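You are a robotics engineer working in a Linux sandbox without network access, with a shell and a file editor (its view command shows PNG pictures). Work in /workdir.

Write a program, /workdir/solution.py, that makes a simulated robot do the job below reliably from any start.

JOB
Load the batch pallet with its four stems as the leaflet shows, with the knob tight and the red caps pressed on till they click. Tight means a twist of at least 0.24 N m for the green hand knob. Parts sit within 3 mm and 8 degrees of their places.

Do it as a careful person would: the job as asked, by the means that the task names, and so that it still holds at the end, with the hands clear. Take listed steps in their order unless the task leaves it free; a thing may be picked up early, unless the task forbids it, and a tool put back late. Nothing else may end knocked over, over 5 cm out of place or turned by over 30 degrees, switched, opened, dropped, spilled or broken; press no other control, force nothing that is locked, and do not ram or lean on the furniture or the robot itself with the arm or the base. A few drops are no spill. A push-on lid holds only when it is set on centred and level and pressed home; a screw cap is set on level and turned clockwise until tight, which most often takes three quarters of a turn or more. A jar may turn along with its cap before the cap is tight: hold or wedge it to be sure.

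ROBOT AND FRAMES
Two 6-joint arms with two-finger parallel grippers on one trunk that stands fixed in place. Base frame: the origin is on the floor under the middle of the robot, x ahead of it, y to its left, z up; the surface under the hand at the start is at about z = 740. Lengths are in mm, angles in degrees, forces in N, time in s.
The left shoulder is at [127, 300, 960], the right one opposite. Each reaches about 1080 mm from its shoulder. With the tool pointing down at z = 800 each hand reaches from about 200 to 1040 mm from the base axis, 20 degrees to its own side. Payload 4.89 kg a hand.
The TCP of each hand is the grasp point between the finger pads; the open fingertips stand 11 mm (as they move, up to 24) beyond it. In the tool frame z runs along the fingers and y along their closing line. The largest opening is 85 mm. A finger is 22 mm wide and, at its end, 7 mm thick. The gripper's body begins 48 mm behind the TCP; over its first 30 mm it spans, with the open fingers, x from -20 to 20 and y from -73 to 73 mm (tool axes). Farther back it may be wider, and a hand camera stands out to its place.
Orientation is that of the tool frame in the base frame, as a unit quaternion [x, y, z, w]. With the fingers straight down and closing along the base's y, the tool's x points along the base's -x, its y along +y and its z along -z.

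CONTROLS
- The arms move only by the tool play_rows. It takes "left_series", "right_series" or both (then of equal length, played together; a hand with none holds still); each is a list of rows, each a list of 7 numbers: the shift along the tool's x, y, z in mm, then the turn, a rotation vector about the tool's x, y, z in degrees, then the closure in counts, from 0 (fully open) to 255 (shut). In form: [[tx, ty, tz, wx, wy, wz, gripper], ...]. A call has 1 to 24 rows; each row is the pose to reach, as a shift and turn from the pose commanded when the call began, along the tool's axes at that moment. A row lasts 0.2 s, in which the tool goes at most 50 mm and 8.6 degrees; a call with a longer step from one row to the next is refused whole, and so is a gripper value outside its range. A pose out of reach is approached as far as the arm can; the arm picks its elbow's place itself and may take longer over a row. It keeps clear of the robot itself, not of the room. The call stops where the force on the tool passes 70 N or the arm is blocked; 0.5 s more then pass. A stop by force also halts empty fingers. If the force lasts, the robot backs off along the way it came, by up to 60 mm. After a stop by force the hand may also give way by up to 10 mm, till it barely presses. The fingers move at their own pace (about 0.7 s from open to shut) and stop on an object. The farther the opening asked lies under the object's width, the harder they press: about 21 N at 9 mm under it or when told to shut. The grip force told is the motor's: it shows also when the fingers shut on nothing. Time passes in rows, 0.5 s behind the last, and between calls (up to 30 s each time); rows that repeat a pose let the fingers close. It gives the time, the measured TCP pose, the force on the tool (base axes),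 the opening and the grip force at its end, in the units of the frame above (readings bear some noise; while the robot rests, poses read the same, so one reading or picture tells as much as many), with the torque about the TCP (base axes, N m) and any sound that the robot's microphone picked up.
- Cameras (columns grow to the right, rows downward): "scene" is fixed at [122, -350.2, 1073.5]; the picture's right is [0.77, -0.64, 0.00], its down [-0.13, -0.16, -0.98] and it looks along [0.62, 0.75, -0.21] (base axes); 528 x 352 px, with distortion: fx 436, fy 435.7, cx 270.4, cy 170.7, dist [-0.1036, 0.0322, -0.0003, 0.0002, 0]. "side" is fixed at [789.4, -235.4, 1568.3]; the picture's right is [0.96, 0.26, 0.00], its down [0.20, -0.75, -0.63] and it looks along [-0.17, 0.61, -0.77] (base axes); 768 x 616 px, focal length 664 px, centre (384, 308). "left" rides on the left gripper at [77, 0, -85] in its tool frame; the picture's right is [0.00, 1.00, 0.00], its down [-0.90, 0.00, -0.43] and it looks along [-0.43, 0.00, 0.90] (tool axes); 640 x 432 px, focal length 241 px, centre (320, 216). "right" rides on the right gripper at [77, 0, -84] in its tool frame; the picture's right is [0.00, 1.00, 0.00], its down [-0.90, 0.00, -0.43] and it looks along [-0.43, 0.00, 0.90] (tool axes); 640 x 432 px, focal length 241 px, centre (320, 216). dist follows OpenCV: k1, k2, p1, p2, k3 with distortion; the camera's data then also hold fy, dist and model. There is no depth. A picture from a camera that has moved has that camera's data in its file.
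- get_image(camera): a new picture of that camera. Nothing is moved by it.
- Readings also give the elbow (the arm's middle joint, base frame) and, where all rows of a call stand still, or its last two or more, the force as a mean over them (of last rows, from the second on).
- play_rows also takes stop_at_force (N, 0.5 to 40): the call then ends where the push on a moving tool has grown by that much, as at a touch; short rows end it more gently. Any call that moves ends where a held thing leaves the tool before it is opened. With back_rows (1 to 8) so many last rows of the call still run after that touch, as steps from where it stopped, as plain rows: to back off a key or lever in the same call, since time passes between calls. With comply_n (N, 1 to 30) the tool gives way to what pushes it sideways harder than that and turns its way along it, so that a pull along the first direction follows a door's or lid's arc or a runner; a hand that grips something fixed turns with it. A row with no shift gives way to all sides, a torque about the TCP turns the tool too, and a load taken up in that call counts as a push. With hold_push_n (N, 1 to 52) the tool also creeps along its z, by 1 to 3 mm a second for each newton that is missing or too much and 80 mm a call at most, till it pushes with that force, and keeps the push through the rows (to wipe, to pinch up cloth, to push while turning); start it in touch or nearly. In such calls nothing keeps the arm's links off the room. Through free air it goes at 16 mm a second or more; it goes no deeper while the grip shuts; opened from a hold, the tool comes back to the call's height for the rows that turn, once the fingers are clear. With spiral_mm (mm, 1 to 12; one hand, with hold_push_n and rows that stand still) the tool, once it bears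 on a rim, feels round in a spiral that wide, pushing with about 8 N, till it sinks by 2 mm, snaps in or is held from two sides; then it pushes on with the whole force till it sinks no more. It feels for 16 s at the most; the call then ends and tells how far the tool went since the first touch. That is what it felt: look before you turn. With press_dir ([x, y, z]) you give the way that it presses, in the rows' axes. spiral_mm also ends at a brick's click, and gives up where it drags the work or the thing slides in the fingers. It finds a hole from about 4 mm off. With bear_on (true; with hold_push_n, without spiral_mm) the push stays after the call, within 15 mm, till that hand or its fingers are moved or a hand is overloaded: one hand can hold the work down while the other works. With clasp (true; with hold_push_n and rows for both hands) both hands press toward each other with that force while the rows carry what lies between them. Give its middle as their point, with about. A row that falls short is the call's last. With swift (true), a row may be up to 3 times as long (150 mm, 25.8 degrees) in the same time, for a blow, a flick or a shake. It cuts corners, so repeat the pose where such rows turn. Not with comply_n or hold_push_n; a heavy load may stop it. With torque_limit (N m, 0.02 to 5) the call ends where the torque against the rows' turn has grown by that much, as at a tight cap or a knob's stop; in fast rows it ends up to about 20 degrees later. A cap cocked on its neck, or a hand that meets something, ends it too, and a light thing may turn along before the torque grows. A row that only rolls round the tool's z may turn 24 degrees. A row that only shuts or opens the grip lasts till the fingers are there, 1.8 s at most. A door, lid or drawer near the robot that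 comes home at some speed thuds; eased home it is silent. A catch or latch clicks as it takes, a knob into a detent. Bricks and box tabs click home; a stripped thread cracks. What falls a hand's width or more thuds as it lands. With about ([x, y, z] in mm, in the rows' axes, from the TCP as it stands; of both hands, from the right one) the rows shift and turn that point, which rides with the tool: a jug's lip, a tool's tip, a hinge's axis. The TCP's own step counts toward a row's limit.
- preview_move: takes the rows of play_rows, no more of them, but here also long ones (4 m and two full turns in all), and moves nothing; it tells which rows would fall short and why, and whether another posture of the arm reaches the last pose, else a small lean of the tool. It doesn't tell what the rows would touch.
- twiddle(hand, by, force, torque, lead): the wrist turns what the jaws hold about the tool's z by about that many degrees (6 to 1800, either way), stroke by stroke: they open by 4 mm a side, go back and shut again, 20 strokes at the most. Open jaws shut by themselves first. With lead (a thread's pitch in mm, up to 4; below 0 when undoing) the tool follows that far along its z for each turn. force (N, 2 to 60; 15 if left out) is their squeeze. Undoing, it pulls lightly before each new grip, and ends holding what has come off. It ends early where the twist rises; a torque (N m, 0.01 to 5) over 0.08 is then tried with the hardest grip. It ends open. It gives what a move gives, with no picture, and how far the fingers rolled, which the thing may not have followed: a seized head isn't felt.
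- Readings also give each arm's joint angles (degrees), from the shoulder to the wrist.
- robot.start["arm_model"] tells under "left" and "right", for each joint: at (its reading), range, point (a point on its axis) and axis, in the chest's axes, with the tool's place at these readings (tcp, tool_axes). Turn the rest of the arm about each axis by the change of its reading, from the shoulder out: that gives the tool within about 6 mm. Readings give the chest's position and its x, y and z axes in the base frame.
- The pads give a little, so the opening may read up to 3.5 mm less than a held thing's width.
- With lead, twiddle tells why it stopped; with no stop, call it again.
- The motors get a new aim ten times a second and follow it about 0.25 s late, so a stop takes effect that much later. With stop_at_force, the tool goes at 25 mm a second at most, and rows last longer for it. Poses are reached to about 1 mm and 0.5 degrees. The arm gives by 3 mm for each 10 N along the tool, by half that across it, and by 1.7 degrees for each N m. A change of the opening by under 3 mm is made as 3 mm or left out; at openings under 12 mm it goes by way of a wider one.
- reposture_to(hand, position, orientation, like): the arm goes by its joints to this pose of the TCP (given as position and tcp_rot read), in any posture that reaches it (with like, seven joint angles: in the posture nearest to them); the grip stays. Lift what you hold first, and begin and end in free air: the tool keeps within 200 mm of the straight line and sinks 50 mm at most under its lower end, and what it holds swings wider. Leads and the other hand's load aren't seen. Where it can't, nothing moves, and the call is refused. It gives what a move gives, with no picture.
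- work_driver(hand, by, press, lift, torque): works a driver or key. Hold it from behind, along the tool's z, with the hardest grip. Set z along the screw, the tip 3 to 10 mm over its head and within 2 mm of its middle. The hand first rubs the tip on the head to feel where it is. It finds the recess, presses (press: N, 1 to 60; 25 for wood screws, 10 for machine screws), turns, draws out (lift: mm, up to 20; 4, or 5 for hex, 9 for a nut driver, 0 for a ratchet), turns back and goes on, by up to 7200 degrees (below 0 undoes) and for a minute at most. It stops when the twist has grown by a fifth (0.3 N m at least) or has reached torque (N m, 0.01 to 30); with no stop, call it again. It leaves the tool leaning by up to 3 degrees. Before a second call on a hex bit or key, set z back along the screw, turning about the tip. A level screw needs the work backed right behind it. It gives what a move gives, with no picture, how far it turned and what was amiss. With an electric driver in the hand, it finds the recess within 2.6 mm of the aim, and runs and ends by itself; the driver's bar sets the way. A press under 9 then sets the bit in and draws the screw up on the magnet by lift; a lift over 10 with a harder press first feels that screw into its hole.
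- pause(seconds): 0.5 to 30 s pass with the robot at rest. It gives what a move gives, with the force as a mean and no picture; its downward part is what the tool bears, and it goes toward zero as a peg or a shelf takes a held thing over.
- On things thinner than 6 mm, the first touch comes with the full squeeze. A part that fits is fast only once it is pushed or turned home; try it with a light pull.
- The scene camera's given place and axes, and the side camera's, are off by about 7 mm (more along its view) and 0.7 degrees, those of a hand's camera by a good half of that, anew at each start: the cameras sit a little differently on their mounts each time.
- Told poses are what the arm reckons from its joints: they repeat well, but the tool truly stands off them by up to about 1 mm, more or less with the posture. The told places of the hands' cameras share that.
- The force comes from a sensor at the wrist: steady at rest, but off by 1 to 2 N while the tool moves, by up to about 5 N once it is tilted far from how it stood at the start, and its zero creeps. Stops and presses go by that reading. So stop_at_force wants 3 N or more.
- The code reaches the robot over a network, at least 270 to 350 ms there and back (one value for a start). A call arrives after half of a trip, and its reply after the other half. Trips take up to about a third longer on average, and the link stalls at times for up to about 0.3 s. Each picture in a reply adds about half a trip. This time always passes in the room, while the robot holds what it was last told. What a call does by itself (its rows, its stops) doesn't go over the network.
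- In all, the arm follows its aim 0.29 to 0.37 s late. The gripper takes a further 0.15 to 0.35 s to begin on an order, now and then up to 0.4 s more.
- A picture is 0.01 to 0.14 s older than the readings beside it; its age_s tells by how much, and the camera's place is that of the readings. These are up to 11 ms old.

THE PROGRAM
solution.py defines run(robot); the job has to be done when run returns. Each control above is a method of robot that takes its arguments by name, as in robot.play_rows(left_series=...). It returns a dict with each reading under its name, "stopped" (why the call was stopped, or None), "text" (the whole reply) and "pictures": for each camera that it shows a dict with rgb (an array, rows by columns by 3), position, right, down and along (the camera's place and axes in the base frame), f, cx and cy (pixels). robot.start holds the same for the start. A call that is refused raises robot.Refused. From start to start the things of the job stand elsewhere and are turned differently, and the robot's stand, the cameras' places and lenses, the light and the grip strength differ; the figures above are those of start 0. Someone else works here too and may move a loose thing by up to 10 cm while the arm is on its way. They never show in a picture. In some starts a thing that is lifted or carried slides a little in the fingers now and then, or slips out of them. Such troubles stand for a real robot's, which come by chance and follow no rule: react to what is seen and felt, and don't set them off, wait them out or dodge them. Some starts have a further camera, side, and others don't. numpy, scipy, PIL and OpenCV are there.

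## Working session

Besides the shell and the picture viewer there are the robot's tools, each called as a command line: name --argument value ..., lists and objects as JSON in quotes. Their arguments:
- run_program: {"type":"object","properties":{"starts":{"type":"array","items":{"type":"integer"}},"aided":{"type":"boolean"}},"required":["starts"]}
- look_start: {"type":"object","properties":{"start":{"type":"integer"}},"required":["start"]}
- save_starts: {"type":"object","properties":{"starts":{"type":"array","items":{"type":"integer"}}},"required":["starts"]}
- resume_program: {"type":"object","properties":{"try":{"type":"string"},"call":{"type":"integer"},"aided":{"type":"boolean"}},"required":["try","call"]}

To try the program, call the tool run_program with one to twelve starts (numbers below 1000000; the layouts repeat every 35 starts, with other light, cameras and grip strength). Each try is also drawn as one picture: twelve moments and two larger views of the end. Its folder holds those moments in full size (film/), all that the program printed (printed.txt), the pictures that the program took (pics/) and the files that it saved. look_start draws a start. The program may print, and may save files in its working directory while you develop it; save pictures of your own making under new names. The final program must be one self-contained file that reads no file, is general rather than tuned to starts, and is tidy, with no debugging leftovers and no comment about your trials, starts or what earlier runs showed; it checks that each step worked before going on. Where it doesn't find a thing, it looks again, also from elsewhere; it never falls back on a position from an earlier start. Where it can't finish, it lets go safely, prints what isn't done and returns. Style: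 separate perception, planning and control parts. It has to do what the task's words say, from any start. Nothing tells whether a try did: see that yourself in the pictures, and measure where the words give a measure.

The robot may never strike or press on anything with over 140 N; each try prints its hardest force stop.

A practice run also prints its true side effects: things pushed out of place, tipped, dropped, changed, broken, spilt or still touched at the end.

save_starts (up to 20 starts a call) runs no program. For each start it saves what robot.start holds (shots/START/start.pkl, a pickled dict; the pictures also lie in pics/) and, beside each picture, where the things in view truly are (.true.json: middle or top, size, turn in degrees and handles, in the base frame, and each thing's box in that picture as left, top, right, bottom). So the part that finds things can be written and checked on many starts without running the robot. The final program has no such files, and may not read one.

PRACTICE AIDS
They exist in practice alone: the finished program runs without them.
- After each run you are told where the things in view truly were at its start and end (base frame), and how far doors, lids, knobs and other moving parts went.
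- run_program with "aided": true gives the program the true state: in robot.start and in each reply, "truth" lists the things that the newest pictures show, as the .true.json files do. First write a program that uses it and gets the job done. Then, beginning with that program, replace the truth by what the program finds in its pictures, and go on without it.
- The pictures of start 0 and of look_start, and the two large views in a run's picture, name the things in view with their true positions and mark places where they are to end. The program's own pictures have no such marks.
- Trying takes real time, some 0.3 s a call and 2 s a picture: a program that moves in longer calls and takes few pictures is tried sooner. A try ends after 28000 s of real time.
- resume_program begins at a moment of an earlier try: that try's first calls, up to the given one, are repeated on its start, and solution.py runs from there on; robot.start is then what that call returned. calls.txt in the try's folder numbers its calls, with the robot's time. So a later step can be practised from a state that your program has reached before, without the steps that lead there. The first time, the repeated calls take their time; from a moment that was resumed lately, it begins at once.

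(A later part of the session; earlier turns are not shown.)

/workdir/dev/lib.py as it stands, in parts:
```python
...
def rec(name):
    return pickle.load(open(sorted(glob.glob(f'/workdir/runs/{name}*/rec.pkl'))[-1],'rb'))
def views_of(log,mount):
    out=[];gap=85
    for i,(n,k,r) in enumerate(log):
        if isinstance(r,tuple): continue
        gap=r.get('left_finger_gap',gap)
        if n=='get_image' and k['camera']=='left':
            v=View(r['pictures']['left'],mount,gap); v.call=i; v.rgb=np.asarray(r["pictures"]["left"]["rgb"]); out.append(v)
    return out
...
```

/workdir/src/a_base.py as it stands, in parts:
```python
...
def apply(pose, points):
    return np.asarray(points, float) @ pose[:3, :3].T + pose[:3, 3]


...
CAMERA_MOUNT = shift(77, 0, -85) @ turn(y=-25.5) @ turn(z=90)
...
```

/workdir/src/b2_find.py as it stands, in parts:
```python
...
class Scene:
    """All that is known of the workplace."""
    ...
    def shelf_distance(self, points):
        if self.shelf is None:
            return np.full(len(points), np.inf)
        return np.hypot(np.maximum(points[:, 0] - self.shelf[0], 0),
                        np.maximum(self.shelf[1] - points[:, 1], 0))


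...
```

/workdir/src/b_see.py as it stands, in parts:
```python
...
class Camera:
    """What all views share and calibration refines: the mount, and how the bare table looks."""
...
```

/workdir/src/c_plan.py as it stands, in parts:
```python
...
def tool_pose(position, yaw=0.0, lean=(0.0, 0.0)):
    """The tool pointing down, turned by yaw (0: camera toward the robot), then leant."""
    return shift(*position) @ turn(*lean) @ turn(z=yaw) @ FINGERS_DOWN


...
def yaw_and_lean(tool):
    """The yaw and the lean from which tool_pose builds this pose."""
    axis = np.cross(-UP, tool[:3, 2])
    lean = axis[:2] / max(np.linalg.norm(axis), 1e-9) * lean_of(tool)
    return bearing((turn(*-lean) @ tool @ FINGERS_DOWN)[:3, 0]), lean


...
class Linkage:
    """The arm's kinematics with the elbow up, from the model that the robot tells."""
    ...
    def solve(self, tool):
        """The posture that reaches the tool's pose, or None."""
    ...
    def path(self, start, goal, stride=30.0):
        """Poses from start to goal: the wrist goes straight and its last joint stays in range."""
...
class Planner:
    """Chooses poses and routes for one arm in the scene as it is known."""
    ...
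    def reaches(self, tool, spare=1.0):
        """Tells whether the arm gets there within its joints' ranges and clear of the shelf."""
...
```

View /workdir/dev/a.png

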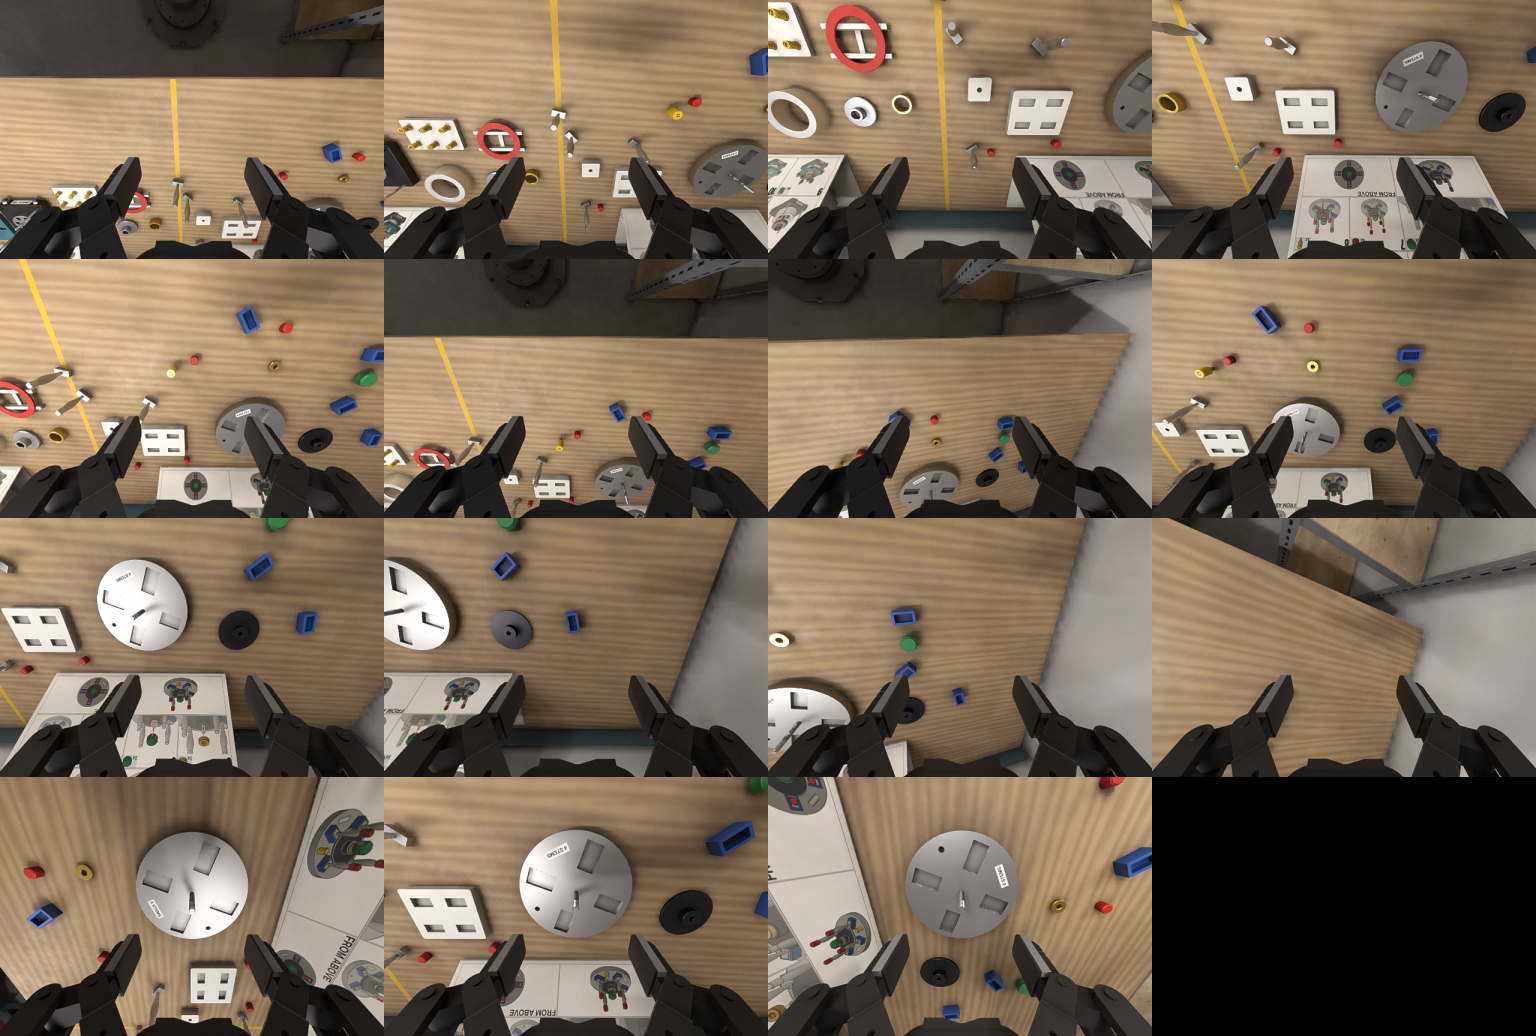

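run_program --starts '[4,8,10,13,16,27,32,34,23,15]'

```text
start 4: the program ran to its end; ended at 70 s after 34 calls; force stops 0; side effects: none; picture: runs/016_start4/film.png
truly, at the start (base frame, mm): round batch pallet middle [823.0, 373.0, 780.0], turned -73.0 degrees; blue stem nest middle [753.0, 594.0, 751.0], turned -135.0 degrees; blasted stem middle [593.0, 153.0, 780.0], turned -110.0 degrees; blue stem nest middle [663.0, 432.0, 751.0], turned 84.0 degrees; blasted stem middle [685.0, 311.0, 780.0], turned -15.0 degrees; blue stem nest middle [689.0, 727.0, 751.0], turned -155.0 degrees; blasted stem middle [1001.0, 26.0, 780.0], turned 137.0 degrees; blue stem nest middle [691.0, 643.0, 751.0], turned -57.0 degrees; blasted stem middle [760.0, 192.0, 780.0], turned -59.0 degrees; black clamp disc middle [873.0, 570.0, 750.0], turned -29.0 degrees; thick brass washer middle [913.0, 691.0, 744.0], turned 86.0 degrees; yellow batch peg middle [906.0, 50.0, 758.0], turned 78.0 degrees; red masking cap middle [699.0, 164.0, 748.0], turned -7.0 degrees; red masking cap middle [793.0, -16.0, 748.0], turned -89.0 degrees; red masking cap middle [705.0, 45.0, 748.0], turned 166.0 degrees; red masking cap middle [627.0, 207.0, 748.0], turned 154.0 degrees
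truly, at the end (base frame, mm): round batch pallet middle [823.0, 373.0, 780.0], turned -73.0 degrees; blue stem nest middle [753.0, 594.0, 751.0], turned -135.0 degrees; blasted stem middle [593.0, 153.0, 780.0], turned -110.0 degrees; blue stem nest middle [663.0, 432.0, 751.0], turned 84.0 degrees; blasted stem middle [685.0, 311.0, 780.0], turned -15.0 degrees; blue stem nest middle [689.0, 727.0, 751.0], turned -155.0 degrees; blasted stem middle [1001.0, 26.0, 780.0], turned 137.0 degrees; blue stem nest middle [691.0, 643.0, 751.0], turned -57.0 degrees; blasted stem middle [760.0, 192.0, 780.0], turned -59.0 degrees; black clamp disc middle [873.0, 570.0, 750.0], turned -29.0 degrees; thick brass washer middle [913.0, 691.0, 744.0], turned 86.0 degrees; yellow batch peg middle [906.0, 50.0, 758.0], turned 78.0 degrees; red masking cap middle [699.0, 164.0, 748.0], turned -7.0 degrees; red masking cap middle [793.0, -16.0, 748.0], turned -89.0 degrees; red masking cap middle [705.0, 45.0, 748.0], turned 166.0 degrees; red masking cap middle [627.0, 207.0, 748.0], turned 154.0 degrees

start 8: the program ran to its end; ended at 76 s after 37 calls; force stops 0; side effects: none; picture: runs/016_start8/film.png
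truly, at the start (base frame, mm): round batch pallet middle [620.0, 443.0, 780.0], turned 167.0 degrees; blue stem nest middle [458.0, 771.0, 751.0], turned -97.0 degrees; blasted stem middle [499.0, 133.0, 780.0], turned 35.0 degrees; blue stem nest middle [754.0, 730.0, 751.0], turned -15.0 degrees; blasted stem middle [556.0, 297.0, 780.0], turned 160.0 degrees; blue stem nest middle [384.0, 406.0, 751.0], turned -120.0 degrees; blasted stem middle [764.0, 223.0, 780.0], turned 77.0 degrees; blue stem nest middle [565.0, 632.0, 751.0], turned 20.0 degrees; blasted stem middle [488.0, 186.0, 780.0], turned 136.0 degrees; black clamp disc middle [689.0, 608.0, 750.0], turned -98.0 degrees; thick brass washer middle [453.0, 611.0, 744.0], turned 96.0 degrees; yellow batch peg middle [747.0, 342.0, 758.0], turned 111.0 degrees; red masking cap middle [515.0, 646.0, 748.0], turned 3.0 degrees; red masking cap middle [507.0, 293.0, 748.0], turned 127.0 degrees; red masking cap middle [705.0, 88.0, 748.0], turned -104.0 degrees; red masking cap middle [487.0, 249.0, 748.0], turned 1.0 degrees
truly, at the end (base frame, mm): round batch pallet middle [620.0, 443.0, 780.0], turned 167.0 degrees; blue stem nest middle [458.0, 771.0, 751.0], turned -97.0 degrees; blasted stem middle [499.0, 133.0, 780.0], turned 35.0 degrees; blue stem nest middle [754.0, 730.0, 751.0], turned -15.0 degrees; blasted stem middle [556.0, 297.0, 780.0], turned 160.0 degrees; blue stem nest middle [384.0, 406.0, 751.0], turned -120.0 degrees; blasted stem middle [764.0, 223.0, 780.0], turned 77.0 degrees; blue stem nest middle [565.0, 632.0, 751.0], turned 20.0 degrees; blasted stem middle [488.0, 186.0, 780.0], turned 136.0 degrees; black clamp disc middle [689.0, 608.0, 750.0], turned -98.0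 degrees; thick brass washer middle [453.0, 611.0, 744.0], turned 96.0 degrees; yellow batch peg middle [747.0, 342.0, 758.0], turned 111.0 degrees; red masking cap middle [515.0, 646.0, 748.0], turned 3.0 degrees; red masking cap middle [507.0, 293.0, 748.0], turned 127.0 degrees; red masking cap middle [705.0, 88.0, 748.0], turned -104.0 degrees; red masking cap middle [487.0, 249.0, 748.0], turned 1.0 degrees

start 10: the program ran to its end; ended at 72 s after 37 calls; force stops 0; side effects: none; picture: runs/016_start10/film.png
truly, at the start (base frame, mm): round batch pallet middle [603.0, 494.0, 780.0], turned 2.0 degrees; blue stem nest middle [455.0, 725.0, 751.0], turned -2.0 degrees; blasted stem middle [450.0, 92.0, 780.0], turned 142.0 degrees; blue stem nest middle [544.0, 632.0, 751.0], turned 32.0 degrees; blasted stem middle [472.0, 425.0, 780.0], turned 160.0 degrees; blue stem nest middle [421.0, 470.0, 751.0], turned -75.0 degrees; blasted stem middle [527.0, 123.0, 780.0], turned -33.0 degrees; blue stem nest middle [620.0, 904.0, 751.0], turned 32.0 degrees; blasted stem middle [678.0, 190.0, 780.0], turned 56.0 degrees; black clamp disc middle [717.0, 859.0, 750.0], turned 162.0 degrees; thick brass washer middle [554.0, 774.0, 744.0], turned 60.0 degrees; yellow batch peg middle [435.0, 325.0, 758.0], turned 149.0 degrees; red masking cap middle [740.0, 326.0, 748.0], turned -45.0 degrees; red masking cap middle [562.0, 324.0, 748.0], turned -108.0 degrees; red masking cap middle [355.0, 300.0, 748.0], turned -7.0 degrees; red masking cap middle [467.0, 203.0, 748.0], turned -136.0 degrees
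truly, at the end (base frame, mm): round batch pallet middle [603.0, 494.0, 780.0], turned 2.0 degrees; blue stem nest middle [455.0, 725.0, 751.0], turned -2.0 degrees; blasted stem middle [450.0, 92.0, 780.0], turned 142.0 degrees; blue stem nest middle [544.0, 632.0, 751.0], turned 32.0 degrees; blasted stem middle [472.0, 425.0, 780.0], turned 160.0 degrees; blue stem nest middle [421.0, 470.0, 751.0], turned -75.0 degrees; blasted stem middle [527.0, 123.0, 780.0], turned -33.0 degrees; blue stem nest middle [620.0, 904.0, 751.0], turned 32.0 degrees; blasted stem middle [678.0, 190.0, 780.0], turned 56.0 degrees; black clamp disc middle [717.0, 859.0, 750.0], turned 162.0 degrees; thick brass washer middle [554.0, 774.0, 744.0], turned 60.0 degrees; yellow batch peg middle [435.0, 325.0, 758.0], turned 149.0 degrees; red masking cap middle [740.0, 326.0, 748.0], turned -45.0 degrees; red masking cap middle [562.0, 324.0, 748.0], turned -108.0 degrees; red masking cap middle [355.0, 300.0, 748.0], turned -7.0 degrees; red masking cap middle [467.0, 203.0, 748.0], turned -136.0 degrees

start 13: the program ran to its end; ended at 59 s after 32 calls; force stops 0; side effects: none; picture: runs/016_start13/film.png
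truly, at the start (base frame, mm): round batch pallet middle [694.0, 340.0, 780.0], turned 167.0 degrees; blue stem nest middle [727.0, 579.0, 751.0], turned -140.0 degrees; blasted stem middle [677.0, 193.0, 780.0], turned 73.0 degrees; blue stem nest middle [769.0, 488.0, 751.0], turned -124.0 degrees; blasted stem middle [904.0, 330.0, 780.0], turned 13.0 degrees; blue stem nest middle [728.0, 677.0, 751.0], turned -120.0 degrees; blasted stem middle [707.0, 146.0, 780.0], turned -2.0 degrees; blue stem nest middle [926.0, 274.0, 751.0], turned 44.0 degrees; blasted stem middle [943.0, 135.0, 780.0], turned -55.0 degrees; black clamp disc middle [888.0, 552.0, 750.0], turned -87.0 degrees; thick brass washer middle [898.0, 454.0, 744.0], turned -167.0 degrees; yellow batch peg middle [626.0, 47.0, 758.0], turned 38.0 degrees; red masking cap middle [857.0, 358.0, 748.0], turned 83.0 degrees; red masking cap middle [750.0, 187.0, 748.0], turned -157.0 degrees; red masking cap middle [522.0, 231.0, 748.0], turned 172.0 degrees; red masking cap middle [572.0, 96.0, 748.0], turned -43.0 degrees
truly, at the end (base frame, mm): round batch pallet middle [694.0, 340.0, 780.0], turned 167.0 degrees; blue stem nest middle [727.0, 579.0, 751.0], turned -140.0 degrees; blasted stem middle [677.0, 193.0, 780.0], turned 73.0 degrees; blue stem nest middle [769.0, 488.0, 751.0], turned -124.0 degrees; blasted stem middle [904.0, 330.0, 780.0], turned 13.0 degrees; blue stem nest middle [728.0, 677.0, 751.0], turned -120.0 degrees; blasted stem middle [707.0, 146.0, 780.0], turned -2.0 degrees; blue stem nest middle [926.0, 274.0, 751.0], turned 44.0 degrees; blasted stem middle [943.0, 135.0, 780.0], turned -55.0 degrees; black clamp disc middle [888.0, 552.0, 750.0], turned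 -87.0 degrees; thick brass washer middle [898.0, 454.0, 744.0], turned -167.0 degrees; yellow batch peg middle [626.0, 47.0, 758.0], turned 38.0 degrees; red masking cap middle [857.0, 358.0, 748.0], turned 83.0 degrees; red masking cap middle [750.0, 187.0, 748.0], turned -157.0 degrees; red masking cap middle [522.0, 231.0, 748.0], turned 172.0 degrees; red masking cap middle [572.0, 96.0, 748.0], turned -43.0 degrees

start 16: the program ran to its end; ended at 75 s after 37 calls; force stops 0; side effects: none; picture: runs/016_start16/film.png
truly, at the start (base frame, mm): round batch pallet middle [727.0, 404.0, 780.0], turned -74.0 degrees; blue stem nest middle [695.0, 648.0, 751.0], turned 147.0 degrees; blasted stem middle [594.0, 357.0, 780.0], turned -100.0 degrees; blue stem nest middle [809.0, 568.0, 751.0], turned 88.0 degrees; blasted stem middle [532.0, 365.0, 780.0], turned 13.0 degrees; blue stem nest middle [853.0, 679.0, 751.0], turned -127.0 degrees; blasted stem middle [556.0, 247.0, 780.0], turned -97.0 degrees; blue stem nest middle [704.0, 559.0, 751.0], turned -84.0 degrees; blasted stem middle [608.0, 183.0, 780.0], turned 74.0 degrees; black clamp disc middle [730.0, 762.0, 750.0], turned -92.0 degrees; thick brass washer middle [619.0, 708.0, 744.0], turned -92.0 degrees; yellow batch peg middle [852.0, 111.0, 749.0], turned 128.0 degrees; red masking cap middle [844.0, 209.0, 748.0], turned 120.0 degrees; red masking cap middle [551.0, 170.0, 748.0], turned -87.0 degrees; red masking cap middle [546.0, 468.0, 748.0], turned -78.0 degrees; red masking cap middle [586.0, 80.0, 748.0], turned 39.0 degrees
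truly, at the end (base frame, mm): round batch pallet middle [727.0, 404.0, 780.0], turned -74.0 degrees; blue stem nest middle [695.0, 648.0, 751.0], turned 147.0 degrees; blasted stem middle [594.0, 357.0, 780.0], turned -100.0 degrees; blue stem nest middle [809.0, 568.0, 751.0], turned 88.0 degrees; blasted stem middle [532.0, 365.0, 780.0], turned 13.0 degrees; blue stem nest middle [853.0, 679.0, 751.0], turned -127.0 degrees; blasted stem middle [556.0, 247.0, 780.0], turned -97.0 degrees; blue stem nest middle [704.0, 559.0, 751.0], turned -84.0 degrees; blasted stem middle [608.0, 183.0, 780.0], turned 74.0 degrees; black clamp disc middle [730.0, 762.0, 750.0], turned -92.0 degrees; thick brass washer middle [619.0, 708.0, 744.0], turned -92.0 degrees; yellow batch peg middle [852.0, 111.0, 749.0], turned 128.0 degrees; red masking cap middle [844.0, 209.0, 748.0], turned 120.0 degrees; red masking cap middle [551.0, 170.0, 748.0], turned -87.0 degrees; red masking cap middle [546.0, 468.0, 748.0], turned -78.0 degrees; red masking cap middle [586.0, 80.0, 748.0], turned 39.0 degrees

start 27: the program ran to its end; ended at 78 s after 37 calls; force stops 0; side effects: none; picture: runs/016_start27/film.png
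truly, at the start (base frame, mm): round batch pallet middle [619.0, 410.0, 780.0], turned -65.0 degrees; blue stem nest middle [592.0, 568.0, 751.0], turned 66.0 degrees; blasted stem middle [408.0, 314.0, 780.0], turned 152.0 degrees; blue stem nest middle [690.0, 575.0, 751.0], turned 19.0 degrees; blasted stem middle [418.0, 50.0, 780.0], turned 138.0 degrees; blue stem nest middle [639.0, 718.0, 751.0], turned 139.0 degrees; blasted stem middle [383.0, 227.0, 780.0], turned 85.0 degrees; blue stem nest middle [423.0, 394.0, 751.0], turned 81.0 degrees; blasted stem middle [530.0, -35.0, 780.0], turned -88.0 degrees; black clamp disc middle [333.0, 529.0, 750.0], turned -169.0 degrees; thick brass washer middle [678.0, 655.0, 744.0], turned -70.0 degrees; yellow batch peg middle [569.0, 228.0, 758.0], turned -28.0 degrees; red masking cap middle [458.0, 329.0, 748.0], turned -32.0 degrees; red masking cap middle [517.0, 601.0, 748.0], turned -112.0 degrees; red masking cap middle [422.0, 112.0, 748.0], turned -66.0 degrees; red masking cap middle [345.0, 205.0, 748.0], turned -94.0 degrees
truly, at the end (base frame, mm): round batch pallet middle [619.0, 410.0, 780.0], turned -65.0 degrees; blue stem nest middle [592.0, 568.0, 751.0], turned 66.0 degrees; blasted stem middle [408.0, 314.0, 780.0], turned 152.0 degrees; blue stem nest middle [690.0, 575.0, 751.0], turned 19.0 degrees; blasted stem middle [418.0, 50.0, 780.0], turned 138.0 degrees; blue stem nest middle [639.0, 718.0, 751.0], turned 139.0 degrees; blasted stem middle [383.0, 227.0, 780.0], turned 85.0 degrees; blue stem nest middle [423.0, 394.0, 751.0], turned 81.0 degrees; blasted stem middle [530.0, -35.0, 780.0], turned -88.0 degrees; black clamp disc middle [333.0, 529.0, 750.0], turned -169.0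 degrees; thick brass washer middle [678.0, 655.0, 744.0], turned -70.0 degrees; yellow batch peg middle [569.0, 228.0, 758.0], turned -28.0 degrees; red masking cap middle [458.0, 329.0, 748.0], turned -32.0 degrees; red masking cap middle [517.0, 601.0, 748.0], turned -112.0 degrees; red masking cap middle [422.0, 112.0, 748.0], turned -66.0 degrees; red masking cap middle [345.0, 205.0, 748.0], turned -94.0 degrees

start 32: the program ran to its end; ended at 90 s after 40 calls; force stops 0; side effects: none; picture: runs/016_start32/film.png
truly, at the start (base frame, mm): round batch pallet middle [645.0, 373.0, 780.0], turned -154.0 degrees; blue stem nest middle [935.0, 768.0, 751.0], turned -146.0 degrees; blasted stem middle [789.0, 160.0, 780.0], turned -67.0 degrees; blue stem nest middle [864.0, 410.0, 751.0], turned -105.0 degrees; blasted stem middle [800.0, 269.0, 780.0], turned -171.0 degrees; blue stem nest middle [836.0, 696.0, 751.0], turned 25.0 degrees; blasted stem middle [723.0, 218.0, 780.0], turned -13.0 degrees; blue stem nest middle [735.0, 533.0, 751.0], turned -77.0 degrees; blasted stem middle [695.0, 145.0, 780.0], turned -5.0 degrees; black clamp disc middle [895.0, 595.0, 750.0], turned -89.0 degrees; thick brass washer middle [616.0, 574.0, 744.0], turned -179.0 degrees; yellow batch peg middle [802.0, 45.0, 758.0], turned 146.0 degrees; red masking cap middle [967.0, 64.0, 748.0], turned -130.0 degrees; red masking cap middle [812.0, -33.0, 748.0], turned -2.0 degrees; red masking cap middle [822.0, 215.0, 748.0], turned 73.0 degrees; red masking cap middle [711.0, 36.0, 748.0], turned 20.0 degrees
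truly, at the end (base frame, mm): round batch pallet middle [645.0, 373.0, 780.0], turned -154.0 degrees; blue stem nest middle [935.0, 768.0, 751.0], turned -146.0 degrees; blasted stem middle [789.0, 160.0, 780.0], turned -67.0 degrees; blue stem nest middle [864.0, 410.0, 751.0], turned -105.0 degrees; blasted stem middle [800.0, 269.0, 780.0], turned -171.0 degrees; blue stem nest middle [836.0, 696.0, 751.0], turned 25.0 degrees; blasted stem middle [723.0, 218.0, 780.0], turned -13.0 degrees; blue stem nest middle [735.0, 533.0, 751.0], turned -77.0 degrees; blasted stem middle [695.0, 145.0, 780.0], turned -5.0 degrees; black clamp disc middle [895.0, 595.0, 750.0], turned -89.0 degrees; thick brass washer middle [616.0, 574.0, 744.0], turned -179.0 degrees; yellow batch peg middle [802.0, 45.0, 758.0], turned 146.0 degrees; red masking cap middle [967.0, 64.0, 748.0], turned -130.0 degrees; red masking cap middle [812.0, -33.0, 748.0], turned -2.0 degrees; red masking cap middle [822.0, 215.0, 748.0], turned 73.0 degrees; red masking cap middle [711.0, 36.0, 748.0], turned 20.0 degrees

start 34: the program ran to its end; ended at 75 s after 37 calls; force stops 0; side effects: none; picture: runs/016_start34/film.png
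truly, at the start (base frame, mm): round batch pallet middle [634.0, 407.0, 780.0], turned 175.0 degrees; blue stem nest middle [626.0, 595.0, 751.0], turned -155.0 degrees; blasted stem middle [487.0, 317.0, 780.0], turned 177.0 degrees; blue stem nest middle [626.0, 689.0, 751.0], turned 112.0 degrees; blasted stem middle [633.0, 106.0, 751.0], turned -132.0 degrees; blue stem nest middle [430.0, 502.0, 751.0], turned 67.0 degrees; blasted stem middle [785.0, 481.0, 780.0], turned -87.0 degrees; blue stem nest middle [784.0, 691.0, 751.0], turned 161.0 degrees; blasted stem middle [431.0, 263.0, 780.0], turned -94.0 degrees; black clamp disc middle [454.0, 606.0, 750.0], turned -89.0 degrees; thick brass washer middle [569.0, 715.0, 744.0], turned 76.0 degrees; yellow batch peg middle [639.0, 220.0, 758.0], turned 101.0 degrees; red masking cap middle [497.0, 182.0, 748.0], turned 42.0 degrees; red masking cap middle [766.0, 105.0, 748.0], turned 91.0 degrees; red masking cap middle [578.0, 251.0, 748.0], turned 23.0 degrees; red masking cap middle [602.0, 146.0, 748.0], turned -107.0 degrees
truly, at the end (base frame, mm): round batch pallet middle [634.0, 407.0, 780.0], turned 175.0 degrees; blue stem nest middle [626.0, 595.0, 751.0], turned -155.0 degrees; blasted stem middle [487.0, 317.0, 780.0], turned 177.0 degrees; blue stem nest middle [626.0, 689.0, 751.0], turned 112.0 degrees; blasted stem middle [633.0, 106.0, 751.0], turned -132.0 degrees; blue stem nest middle [430.0, 502.0, 751.0], turned 67.0 degrees; blasted stem middle [785.0, 481.0, 780.0], turned -87.0 degrees; blue stem nest middle [784.0, 691.0, 751.0], turned 161.0 degrees; blasted stem middle [431.0, 263.0, 780.0], turned -94.0 degrees; black clamp disc middle [454.0, 606.0, 750.0], turned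 -89.0 degrees; thick brass washer middle [569.0, 715.0, 744.0], turned 76.0 degrees; yellow batch peg middle [639.0, 220.0, 758.0], turned 101.0 degrees; red masking cap middle [497.0, 182.0, 748.0], turned 42.0 degrees; red masking cap middle [766.0, 105.0, 748.0], turned 91.0 degrees; red masking cap middle [578.0, 251.0, 748.0], turned 23.0 degrees; red masking cap middle [602.0, 146.0, 748.0], turned -107.0 degrees

start 23: the program ran to its end; ended at 77 s after 37 calls; force stops 0; side effects: none; picture: runs/016_start23/film.png
truly, at the start (base frame, mm): round batch pallet middle [631.0, 414.0, 780.0], turned 115.0 degrees; blue stem nest middle [415.0, 520.0, 751.0], turned 112.0 degrees; blasted stem middle [514.0, 144.0, 780.0], turned 89.0 degrees; blue stem nest middle [444.0, 352.0, 751.0], turned 157.0 degrees; blasted stem middle [709.0, 115.0, 780.0], turned 109.0 degrees; blue stem nest middle [411.0, 759.0, 751.0], turned 91.0 degrees; blasted stem middle [445.0, 462.0, 780.0], turned -101.0 degrees; blue stem nest middle [603.0, 717.0, 751.0], turned -135.0 degrees; blasted stem middle [637.0, -1.0, 780.0], turned -50.0 degrees; black clamp disc middle [630.0, 614.0, 750.0], turned -112.0 degrees; thick brass washer middle [733.0, 719.0, 744.0], turned 167.0 degrees; yellow batch peg middle [460.0, 48.0, 758.0], turned 169.0 degrees; red masking cap middle [551.0, -7.0, 748.0], turned 52.0 degrees; red masking cap middle [371.0, 361.0, 748.0], turned 130.0 degrees; red masking cap middle [566.0, 261.0, 748.0], turned 52.0 degrees; red masking cap middle [339.0, 295.0, 748.0], turned -77.0 degrees
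truly, at the end (base frame, mm): round batch pallet middle [631.0, 414.0, 780.0], turned 115.0 degrees; blue stem nest middle [415.0, 520.0, 751.0], turned 112.0 degrees; blasted stem middle [514.0, 144.0, 780.0], turned 89.0 degrees; blue stem nest middle [444.0, 352.0, 751.0], turned 157.0 degrees; blasted stem middle [709.0, 115.0, 780.0], turned 109.0 degrees; blasted stem middle [445.0, 462.0, 780.0], turned -101.0 degrees; blue stem nest middle [603.0, 717.0, 751.0], turned -135.0 degrees; blasted stem middle [637.0, -1.0, 780.0], turned -50.0 degrees; black clamp disc middle [630.0, 614.0, 750.0], turned -112.0 degrees; thick brass washer middle [733.0, 719.0, 744.0], turned 167.0 degrees; yellow batch peg middle [460.0, 48.0, 758.0], turned 169.0 degrees; red masking cap middle [551.0, -7.0, 748.0], turned 52.0 degrees; red masking cap middle [371.0, 361.0, 748.0], turned 130.0 degrees; red masking cap middle [566.0, 261.0, 748.0], turned 52.0 degrees; red masking cap middle [339.0, 295.0, 748.0], turned -77.0 degrees; leaflet middle [859.0, 406.0, 873.0], turned -90.0 degrees

start 15: the program ran to its end; ended at 77 s after 37 calls; force stops 0; side effects: none; picture: runs/016_start15/film.png
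truly, at the start (base frame, mm): round batch pallet middle [536.0, 465.0, 780.0], turned 139.0 degrees; blue stem nest middle [547.0, 772.0, 751.0], turned -36.0 degrees; blasted stem middle [580.0, 275.0, 780.0], turned 36.0 degrees; blue stem nest middle [518.0, 643.0, 751.0], turned 19.0 degrees; blasted stem middle [382.0, 271.0, 780.0], turned 168.0 degrees; blue stem nest middle [716.0, 483.0, 751.0], turned 34.0 degrees; blasted stem middle [670.0, 164.0, 780.0], turned -140.0 degrees; blue stem nest middle [465.0, 860.0, 751.0], turned -31.0 degrees; blasted stem middle [750.0, 169.0, 780.0], turned -145.0 degrees; black clamp disc middle [660.0, 701.0, 750.0], turned -103.0 degrees; thick brass washer middle [730.0, 786.0, 744.0], turned -11.0 degrees; yellow batch peg middle [695.0, 391.0, 758.0], turned -121.0 degrees; red masking cap middle [743.0, 416.0, 748.0], turned -171.0 degrees; red masking cap middle [509.0, 290.0, 748.0], turned -6.0 degrees; red masking cap middle [358.0, 376.0, 748.0], turned 87.0 degrees; red masking cap middle [693.0, 101.0, 748.0], turned -134.0 degrees
truly, at the end (base frame, mm): round batch pallet middle [536.0, 465.0, 780.0], turned 139.0 degrees; blue stem nest middle [547.0, 772.0, 751.0], turned -36.0 degrees; blasted stem middle [580.0, 275.0, 780.0], turned 36.0 degrees; blue stem nest middle [518.0, 643.0, 751.0], turned 19.0 degrees; blasted stem middle [382.0, 271.0, 780.0], turned 168.0 degrees; blue stem nest middle [716.0, 483.0, 751.0], turned 34.0 degrees; blasted stem middle [670.0, 164.0, 780.0], turned -140.0 degrees; blue stem nest middle [465.0, 860.0, 751.0], turned -31.0 degrees; blasted stem middle [750.0, 169.0, 780.0], turned -145.0 degrees; black clamp disc middle [660.0, 701.0, 750.0], turned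 -103.0 degrees; thick brass washer middle [730.0, 786.0, 744.0], turned -11.0 degrees; yellow batch peg middle [695.0, 391.0, 758.0], turned -121.0 degrees; red masking cap middle [743.0, 416.0, 748.0], turned -171.0 degrees; red masking cap middle [509.0, 290.0, 748.0], turned -6.0 degrees; red masking cap middle [358.0, 376.0, 748.0], turned 87.0 degrees; red masking cap middle [693.0, 101.0, 748.0], turned -134.0 degrees
```

```bash
cd /workdir; for s in 4 8 10 13 16 27 32 34 23 15; do echo == $s; grep -v '^\[[0-9]*\] [0-9\[]' runs/016_start$s/log.txt | cut -c1-150; grep -E "None|no route" runs/016_start$s/log.txt; done; ls runs/016_start4; cat runs/016_start4/*.json | head -c 600
```

```text
== 4
[7] shelf 0.3674636 0.21636994 0.15009594
[7] shelf [248. 548.]
[25] no route
[27] wood [ 0.19 -0.27  4.73]
[27] pallet 0.89889586 Match(share=0.41995629582671684, count=1035)
[27] hole [-0.02 -0.   -1.24  6.03]
[34] calib Match(share=0.8976320464057099, count=3118) [-0.58  6.52 -4.26  0.17  0.38  0.08] [823.54 372.77 741.47] -72.57
[34] cpu 4.66
[25] no route
[27] 420 770 None
== 8
[7] shelf 0.36507595 0.17226139 0.19281457
[7] shelf [ 48. 648.]
[31] wood [ 0.25 -0.35  4.65]
[31] pallet 0.9461516 Match(share=0.7042020577426994, count=1008)
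[31] hole [-0.86  5.74 -0.05 -0.01]
[37] calib Match(share=0.8972510257139117, count=3143) [-1.41 -1.04  2.47 -0.15  0.19 -0.1 ] [618.99 442.81 740.27] 167.49
[37] cpu 4.39
== 10
[7] shelf 0.38413107 0.19542724 0.18870384
[7] shelf [ 50. 696.]
[31] wood [ 0.2  -0.27  4.67]
[31] pallet 0.9292974 Match(share=0.5041038584388902, count=1083)
[31] hole [ 5.68 -0.01 -0.01 -0.28]
[37] calib Match(share=0.9239794776669579, count=3129) [-2.3   0.96 -2.4   0.07 -0.02  0.35] [602.91 492.66 739.36] 1.59
[37] cpu 4.41
== 13
[7] shelf 0.22270745 0.16727531 0.055432133
[7] shelf [252. 548.]
[29] wood [ 0.16 -0.25  4.88]
[29] pallet 0.89367306 Match(share=0.44302349122255125, count=1049)
[29] hole [-0.53  4.21  0.   -0.01]
[29] no route
[30] no route
[31] no route
[32] calib Match(share=0.8677667199995955, count=1734) [ 1.93 -0.73  3.11  0.31 -0.5  -0.01] [693.92 339.86 741.43] 167.07
[32] cpu 4.32
[29] 420 770 None
[29] no route
[30] no route
[31] no route
== 16
[7] shelf 0.35495675 0.16844752 0.18650924
[7] shelf [152. 598.]
[31] wood [ 0.13 -0.18  5.03]
[31] pallet 0.80673814 Match(share=0.2802563706476769, count=1083)
[31] hole [-0.01 -0.   -0.15  0.7 ]
[37] calib Match(share=0.8825936455380765, count=3173) [ 2.27  3.33 -8.78  0.04  0.01  0.04] [727.91 404.43 738.56] -73.57
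[37] cpu 4.64
== 27
[7] shelf 0.29165655 0.13266395 0.15899259
[7] shelf [ 52. 600.]
[31] wood [ 0.18 -0.28  4.75]
[31] pallet 0.9296398 Match(share=0.577735261582262, count=955)
[31] hole [ 0.33 -0.01 -0.82  4.15]
[37] calib Match(share=0.9140922063493472, count=3116) [ 0.3  -1.98 -4.46  0.05  0.    0.09] [617.24 410.47 739.81] -65.41
[37] cpu 4.49
== 32
[7] shelf 0.19110085 0.17779304 0.013307805
[7] shelf [306. 598.]
[33] wood [ 0.18 -0.3   4.88]
[33] pallet 0.93775225 Match(share=0.5383019024224399, count=998)
[33] hole [-0.02 -1.01  3.7   0.02]
[40] calib Match(share=0.8668970477851325, count=3270) [ 2.12 -2.   -4.95  0.15  0.28 -0.09] [645.09 371.77 740.64] -153.82
[40] cpu 4.86
== 34
[7] shelf 0.28683406 0.13979675 0.14653079
[7] shelf [102. 604.]
[31] wood [ 0.19 -0.21  4.55]
[31] pallet 0.8897616 Match(share=0.39835211534226284, count=813)
[31] hole [-0.05  2.1  -0.01 -0.02]
[37] calib Match(share=0.9236259436754551, count=3224) [ 0.06 -1.44  4.82  0.22  0.18 -0.62] [633.71 407.72 740.64] 175.09
[37] cpu 4.44
== 23
[7] shelf 0.3015211 0.13546962 0.16521578
[7] shelf [ 44. 596.]
[31] wood [ 0.2  -0.31  4.59]
[31] pallet 0.952162 Match(share=0.8972001117159021, count=951)
[31] hole [-0.92  7.22 -0.01  0.01]
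[37] calib Match(share=0.923457809769818, count=3136) [-2.85  3.03  0.6   0.   -0.12  0.12] [630.5  412.91 739.88] 114.98
[37] cpu 4.59
== 15
[7] shelf 0.37565014 0.17556845 0.20008169
[7] shelf [ 50. 652.]
[31] wood [ 0.15 -0.2   4.59]
[31] pallet 0.947543 Match(share=0.7385240640561455, count=1125)
[31] hole [-0.72  7.93 -0.01  0.02]
[37] calib Match(share=0.9124584818300292, count=3363) [-0.86  0.05  0.81  0.3  -0.15 -0.17] [534.55 464.95 740.4 ] 139.04
[37] cpu 4.6
calls.txt
film
film.png
log.txt
pics
printed.txt
rec.pkl
solution.pycat: 'runs/016_start4/*.json': No such file or directory
```

```bash
cd /workdir; cat runs/016_start13/log.txt | tail -12; cat > /tmp/v.py <<'E'
exec(open('/workdir/dev/lib.py').read())
log=rec('016_start13'); V=views_of(log,Camera())
S=Scene(); S.shelf=np.array([252.,548.]); K=Linkage(log[0][2],'left'); P=Planner(K,S)
print(K.base)
start=V[-1].tool; goal=tool_pose((694,340,888),0)
centre = tool_pose((*(K.base[:2] + (560, -130)), 900))
for a,b in ((start,goal),(start,centre)):
  for p in [a]+K.path(a,b):
    po=K.solve(p); cam=apply(p, CAMERA_MOUNT[:3, 3])
    centres = np.vstack([po.forearm, po.wrist, p[:3, 3], cam]); radii = np.r_[Linkage.FOREARM, Linkage.WRIST, Linkage.WRIST, 75, 35]
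    d=S.shelf_distance(centres)-radii
    print(p[:3,3].round(),np.round(yaw_and_lean(p)[0]),yaw_and_lean(p)[1].round(),round(po.slack),round(po.roll),d.min().round(),d.argmin(),(np.linalg.norm(po.forearm - cam, axis=1)-Linkage.FOREARM).min().round(),P.reaches(p,0))
  print()
E
python3 /tmp/v.py
```

```text
[29] 420 770 None
[29] wood [ 0.16 -0.25  4.88]
[29] pallet 0.89367306 Match(share=0.44302349122255125, count=1049)
[29] hole [-0.53  4.21  0.   -0.01]
[29] [695.27 339.48 888.43 -90.    -0.    -0.  ]
[29] no route
[30] [695.32 339.53 888.43   0.     0.    -0.  ]
[30] no route
[31] [695.27 339.57 888.43  90.     0.    -0.  ]
[31] no route
[32] calib Match(share=0.8677667199995955, count=1734) [ 1.93 -0.73  3.11  0.31 -0.5  -0.01] [693.92 339.86 741.43] 167.07
[32] cpu 4.32
[ 60.  419.8 960.1]
[702. 759. 947.] 20.0 [ 0. 30.] 44 -10 39.0 0 89.0 True
[701. 731. 943.] 19.0 [ 0. 28.] 64 -10 28.0 0 95.0 True
[700. 703. 939.] 17.0 [ 0. 26.] 83 -11 17.0 0 99.0 True
[699. 675. 935.] 16.0 [ 0. 24.] 102 -11 7.0 0 101.0 True
[698. 647. 931.] 15.0 [ 0. 22.] 120 -11 -2.0 0 104.0 False
[697. 619. 927.] 13.0 [ 0. 20.] 138 -11 -7.0 0 106.0 False
[697. 591. 923.] 12.0 [ 0. 18.] 155 -11 -8.0 0 109.0 False
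[696. 563. 919.] 11.0 [ 0. 16.] 171 -11 -5.0 0 111.0 False
[696. 535. 915.] 9.0 [ 0. 14.] 186 -11 1.0 0 114.0 False
[695. 507. 912.] 8.0 [ 0. 12.] 200 -10 8.0 0 116.0 True
[695. 480. 908.] 7.0 [ 0. 10.] 214 -10 16.0 0 118.0 True
[695. 452. 904.] 5.0 [0. 8.] 226 -9 25.0 0 121.0 True
[695. 424. 900.] 4.0 [0. 6.] 238 -8 33.0 0 122.0 True
[694. 396. 896.] 3.0 [0. 4.] 248 -7 42.0 0 124.0 True
[694. 368. 892.] 1.0 [0. 2.] 257 -6 50.0 0 126.0 True
[694. 340. 888.] 0.0 [ 0. -0.] 265 -5 59.0 0 127.0 True

[702. 759. 947.] 20.0 [ 0. 30.] 44 -10 39.0 0 89.0 True
[697. 729. 944.] 19.0 [ 0. 28.] 68 -10 24.0 0 95.0 True
[691. 700. 941.] 17.0 [ 0. 26.] 91 -10 10.0 0 98.0 True
[685. 671. 938.] 16.0 [ 0. 25.] 113 -11 -4.0 0 101.0 False
[680. 641. 935.] 15.0 [ 0. 23.] 135 -11 -14.0 0 103.0 False
[675. 612. 932.] 14.0 [ 0. 21.] 156 -11 -18.0 0 106.0 False
[669. 583. 929.] 12.0 [ 0. 19.] 177 -11 -15.0 0 109.0 False
[664. 554. 926.] 11.0 [ 0. 17.] 196 -10 -6.0 0 111.0 False
[659. 524. 923.] 10.0 [ 0. 15.] 215 -10 5.0 0 114.0 False
[654. 495. 920.] 9.0 [ 0. 13.] 233 -9 16.0 0 116.0 True
[649. 466. 918.] 7.0 [ 0. 11.] 249 -8 25.0 1 119.0 True
[644. 436. 915.] 6.0 [0. 9.] 265 -8 35.0 1 121.0 True
[639. 407. 912.] 5.0 [0. 8.] 279 -6 44.0 0 123.0 True
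[634. 378. 909.] 4.0 [0. 6.] 293 -5 52.0 0 125.0 True
[630. 348. 906.] 2.0 [0. 4.] 304 -4 60.0 0 127.0 True
[625. 319. 903.] 1.0 [0. 2.] 315 -2 67.0 0 129.0 True
[620. 290. 900.] 0.0 [ 0. -0.] 323 0 74.0 0 131.0 True
```

```bash
cd /workdir; cat dev/j_post2.py; cat runs/007_start4/log.txt runs/007_start4/printed.txt | cut -c1-220 | head -30; cat dev/post_check.py
```

```text
def run(robot):
    L=Hand(robot,'left'); K=L.linkage
    def pose_at(sw,rad,z,lean):
        R=turn(z=sw)@tool_pose((0,0,z),0,(lean,0))
        w=K.base+rad*heading(sw)+K.wrist_aside*heading(sw+90)
        return shift(*(w[:2]-K.wrist(R)[:2]))@R
    for rad,z,lean in ((380,900,0),(500,850,0),(600,850,55),(720,850,0),(860,900,0)):
        L.move(pose_at(12,rad,z+60,lean)); 
        for sw in np.arange(16,32,.6):
            g=pose_at(sw,rad,z,lean); r=L.move(g)
            t=[l for l in r['text'].split('\n') if 'lean' in l]
            if t or r['stopped']:
                p=K.solve(g); dbg(rad,z,lean,'swing',float(sw),r['left_joint angles'][0],r['left_elbow'],p.limbs[1][1],t,r['stopped']); break
        L.move(pose_at(12,rad,z+60,lean))
[6] 380 900 0 swing 18.4 -18.2 [35.9, 405.1, 1384.0] [ 328.    501.73 1142.06] ['the left forearm leant on something, up to 25 N'] None
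[25] 500 850 0 swing 25.6 -25.5 [173.0, 465.9, 1366.9] [ 423.86  586.51 1092.06] ['the left forearm leant on something, up to 17 N'] None
[45] 600 850 55 swing 26.2 -25.9 [296.1, 527.0, 1297.1] [511.82 634.46 988.84] ['the left forearm leant on something, up to 37 N'] None
[68] 720 850 0 swing 28.0 -27.8 [308.8, 543.0, 1281.8] [ 610.82  704.88 1092.06] ['the left forearm leant on something, up to 27 N'] None
[98] cpu 0.34
exec(open('/workdir/dev/lib.py').read())
for name in ('006_start0','006_start10','006_start12','006_start20','006_start32','006_start4','007_start4'):
    log=rec(name); K=Linkage(log[0][2],'left')
    for i,(n,k,r) in enumerate(log):
        if not isinstance(r,tuple) and ('leant' in r['text'] or r.get('stopped')):
            T=shift(*r['left_position']); T[:3,:3]=Rotation.from_quat(r['left_tcp_rot']).as_matrix()
            p=K.solve(T); print(name,i,r['left_position'],round(p.swing,1),[l for l in r['text'].split('\n') if 'leant' in l or 'stopped' in l])
            print('   forearm',p.limbs[1][0].round(),p.limbs[1][1].round())
```

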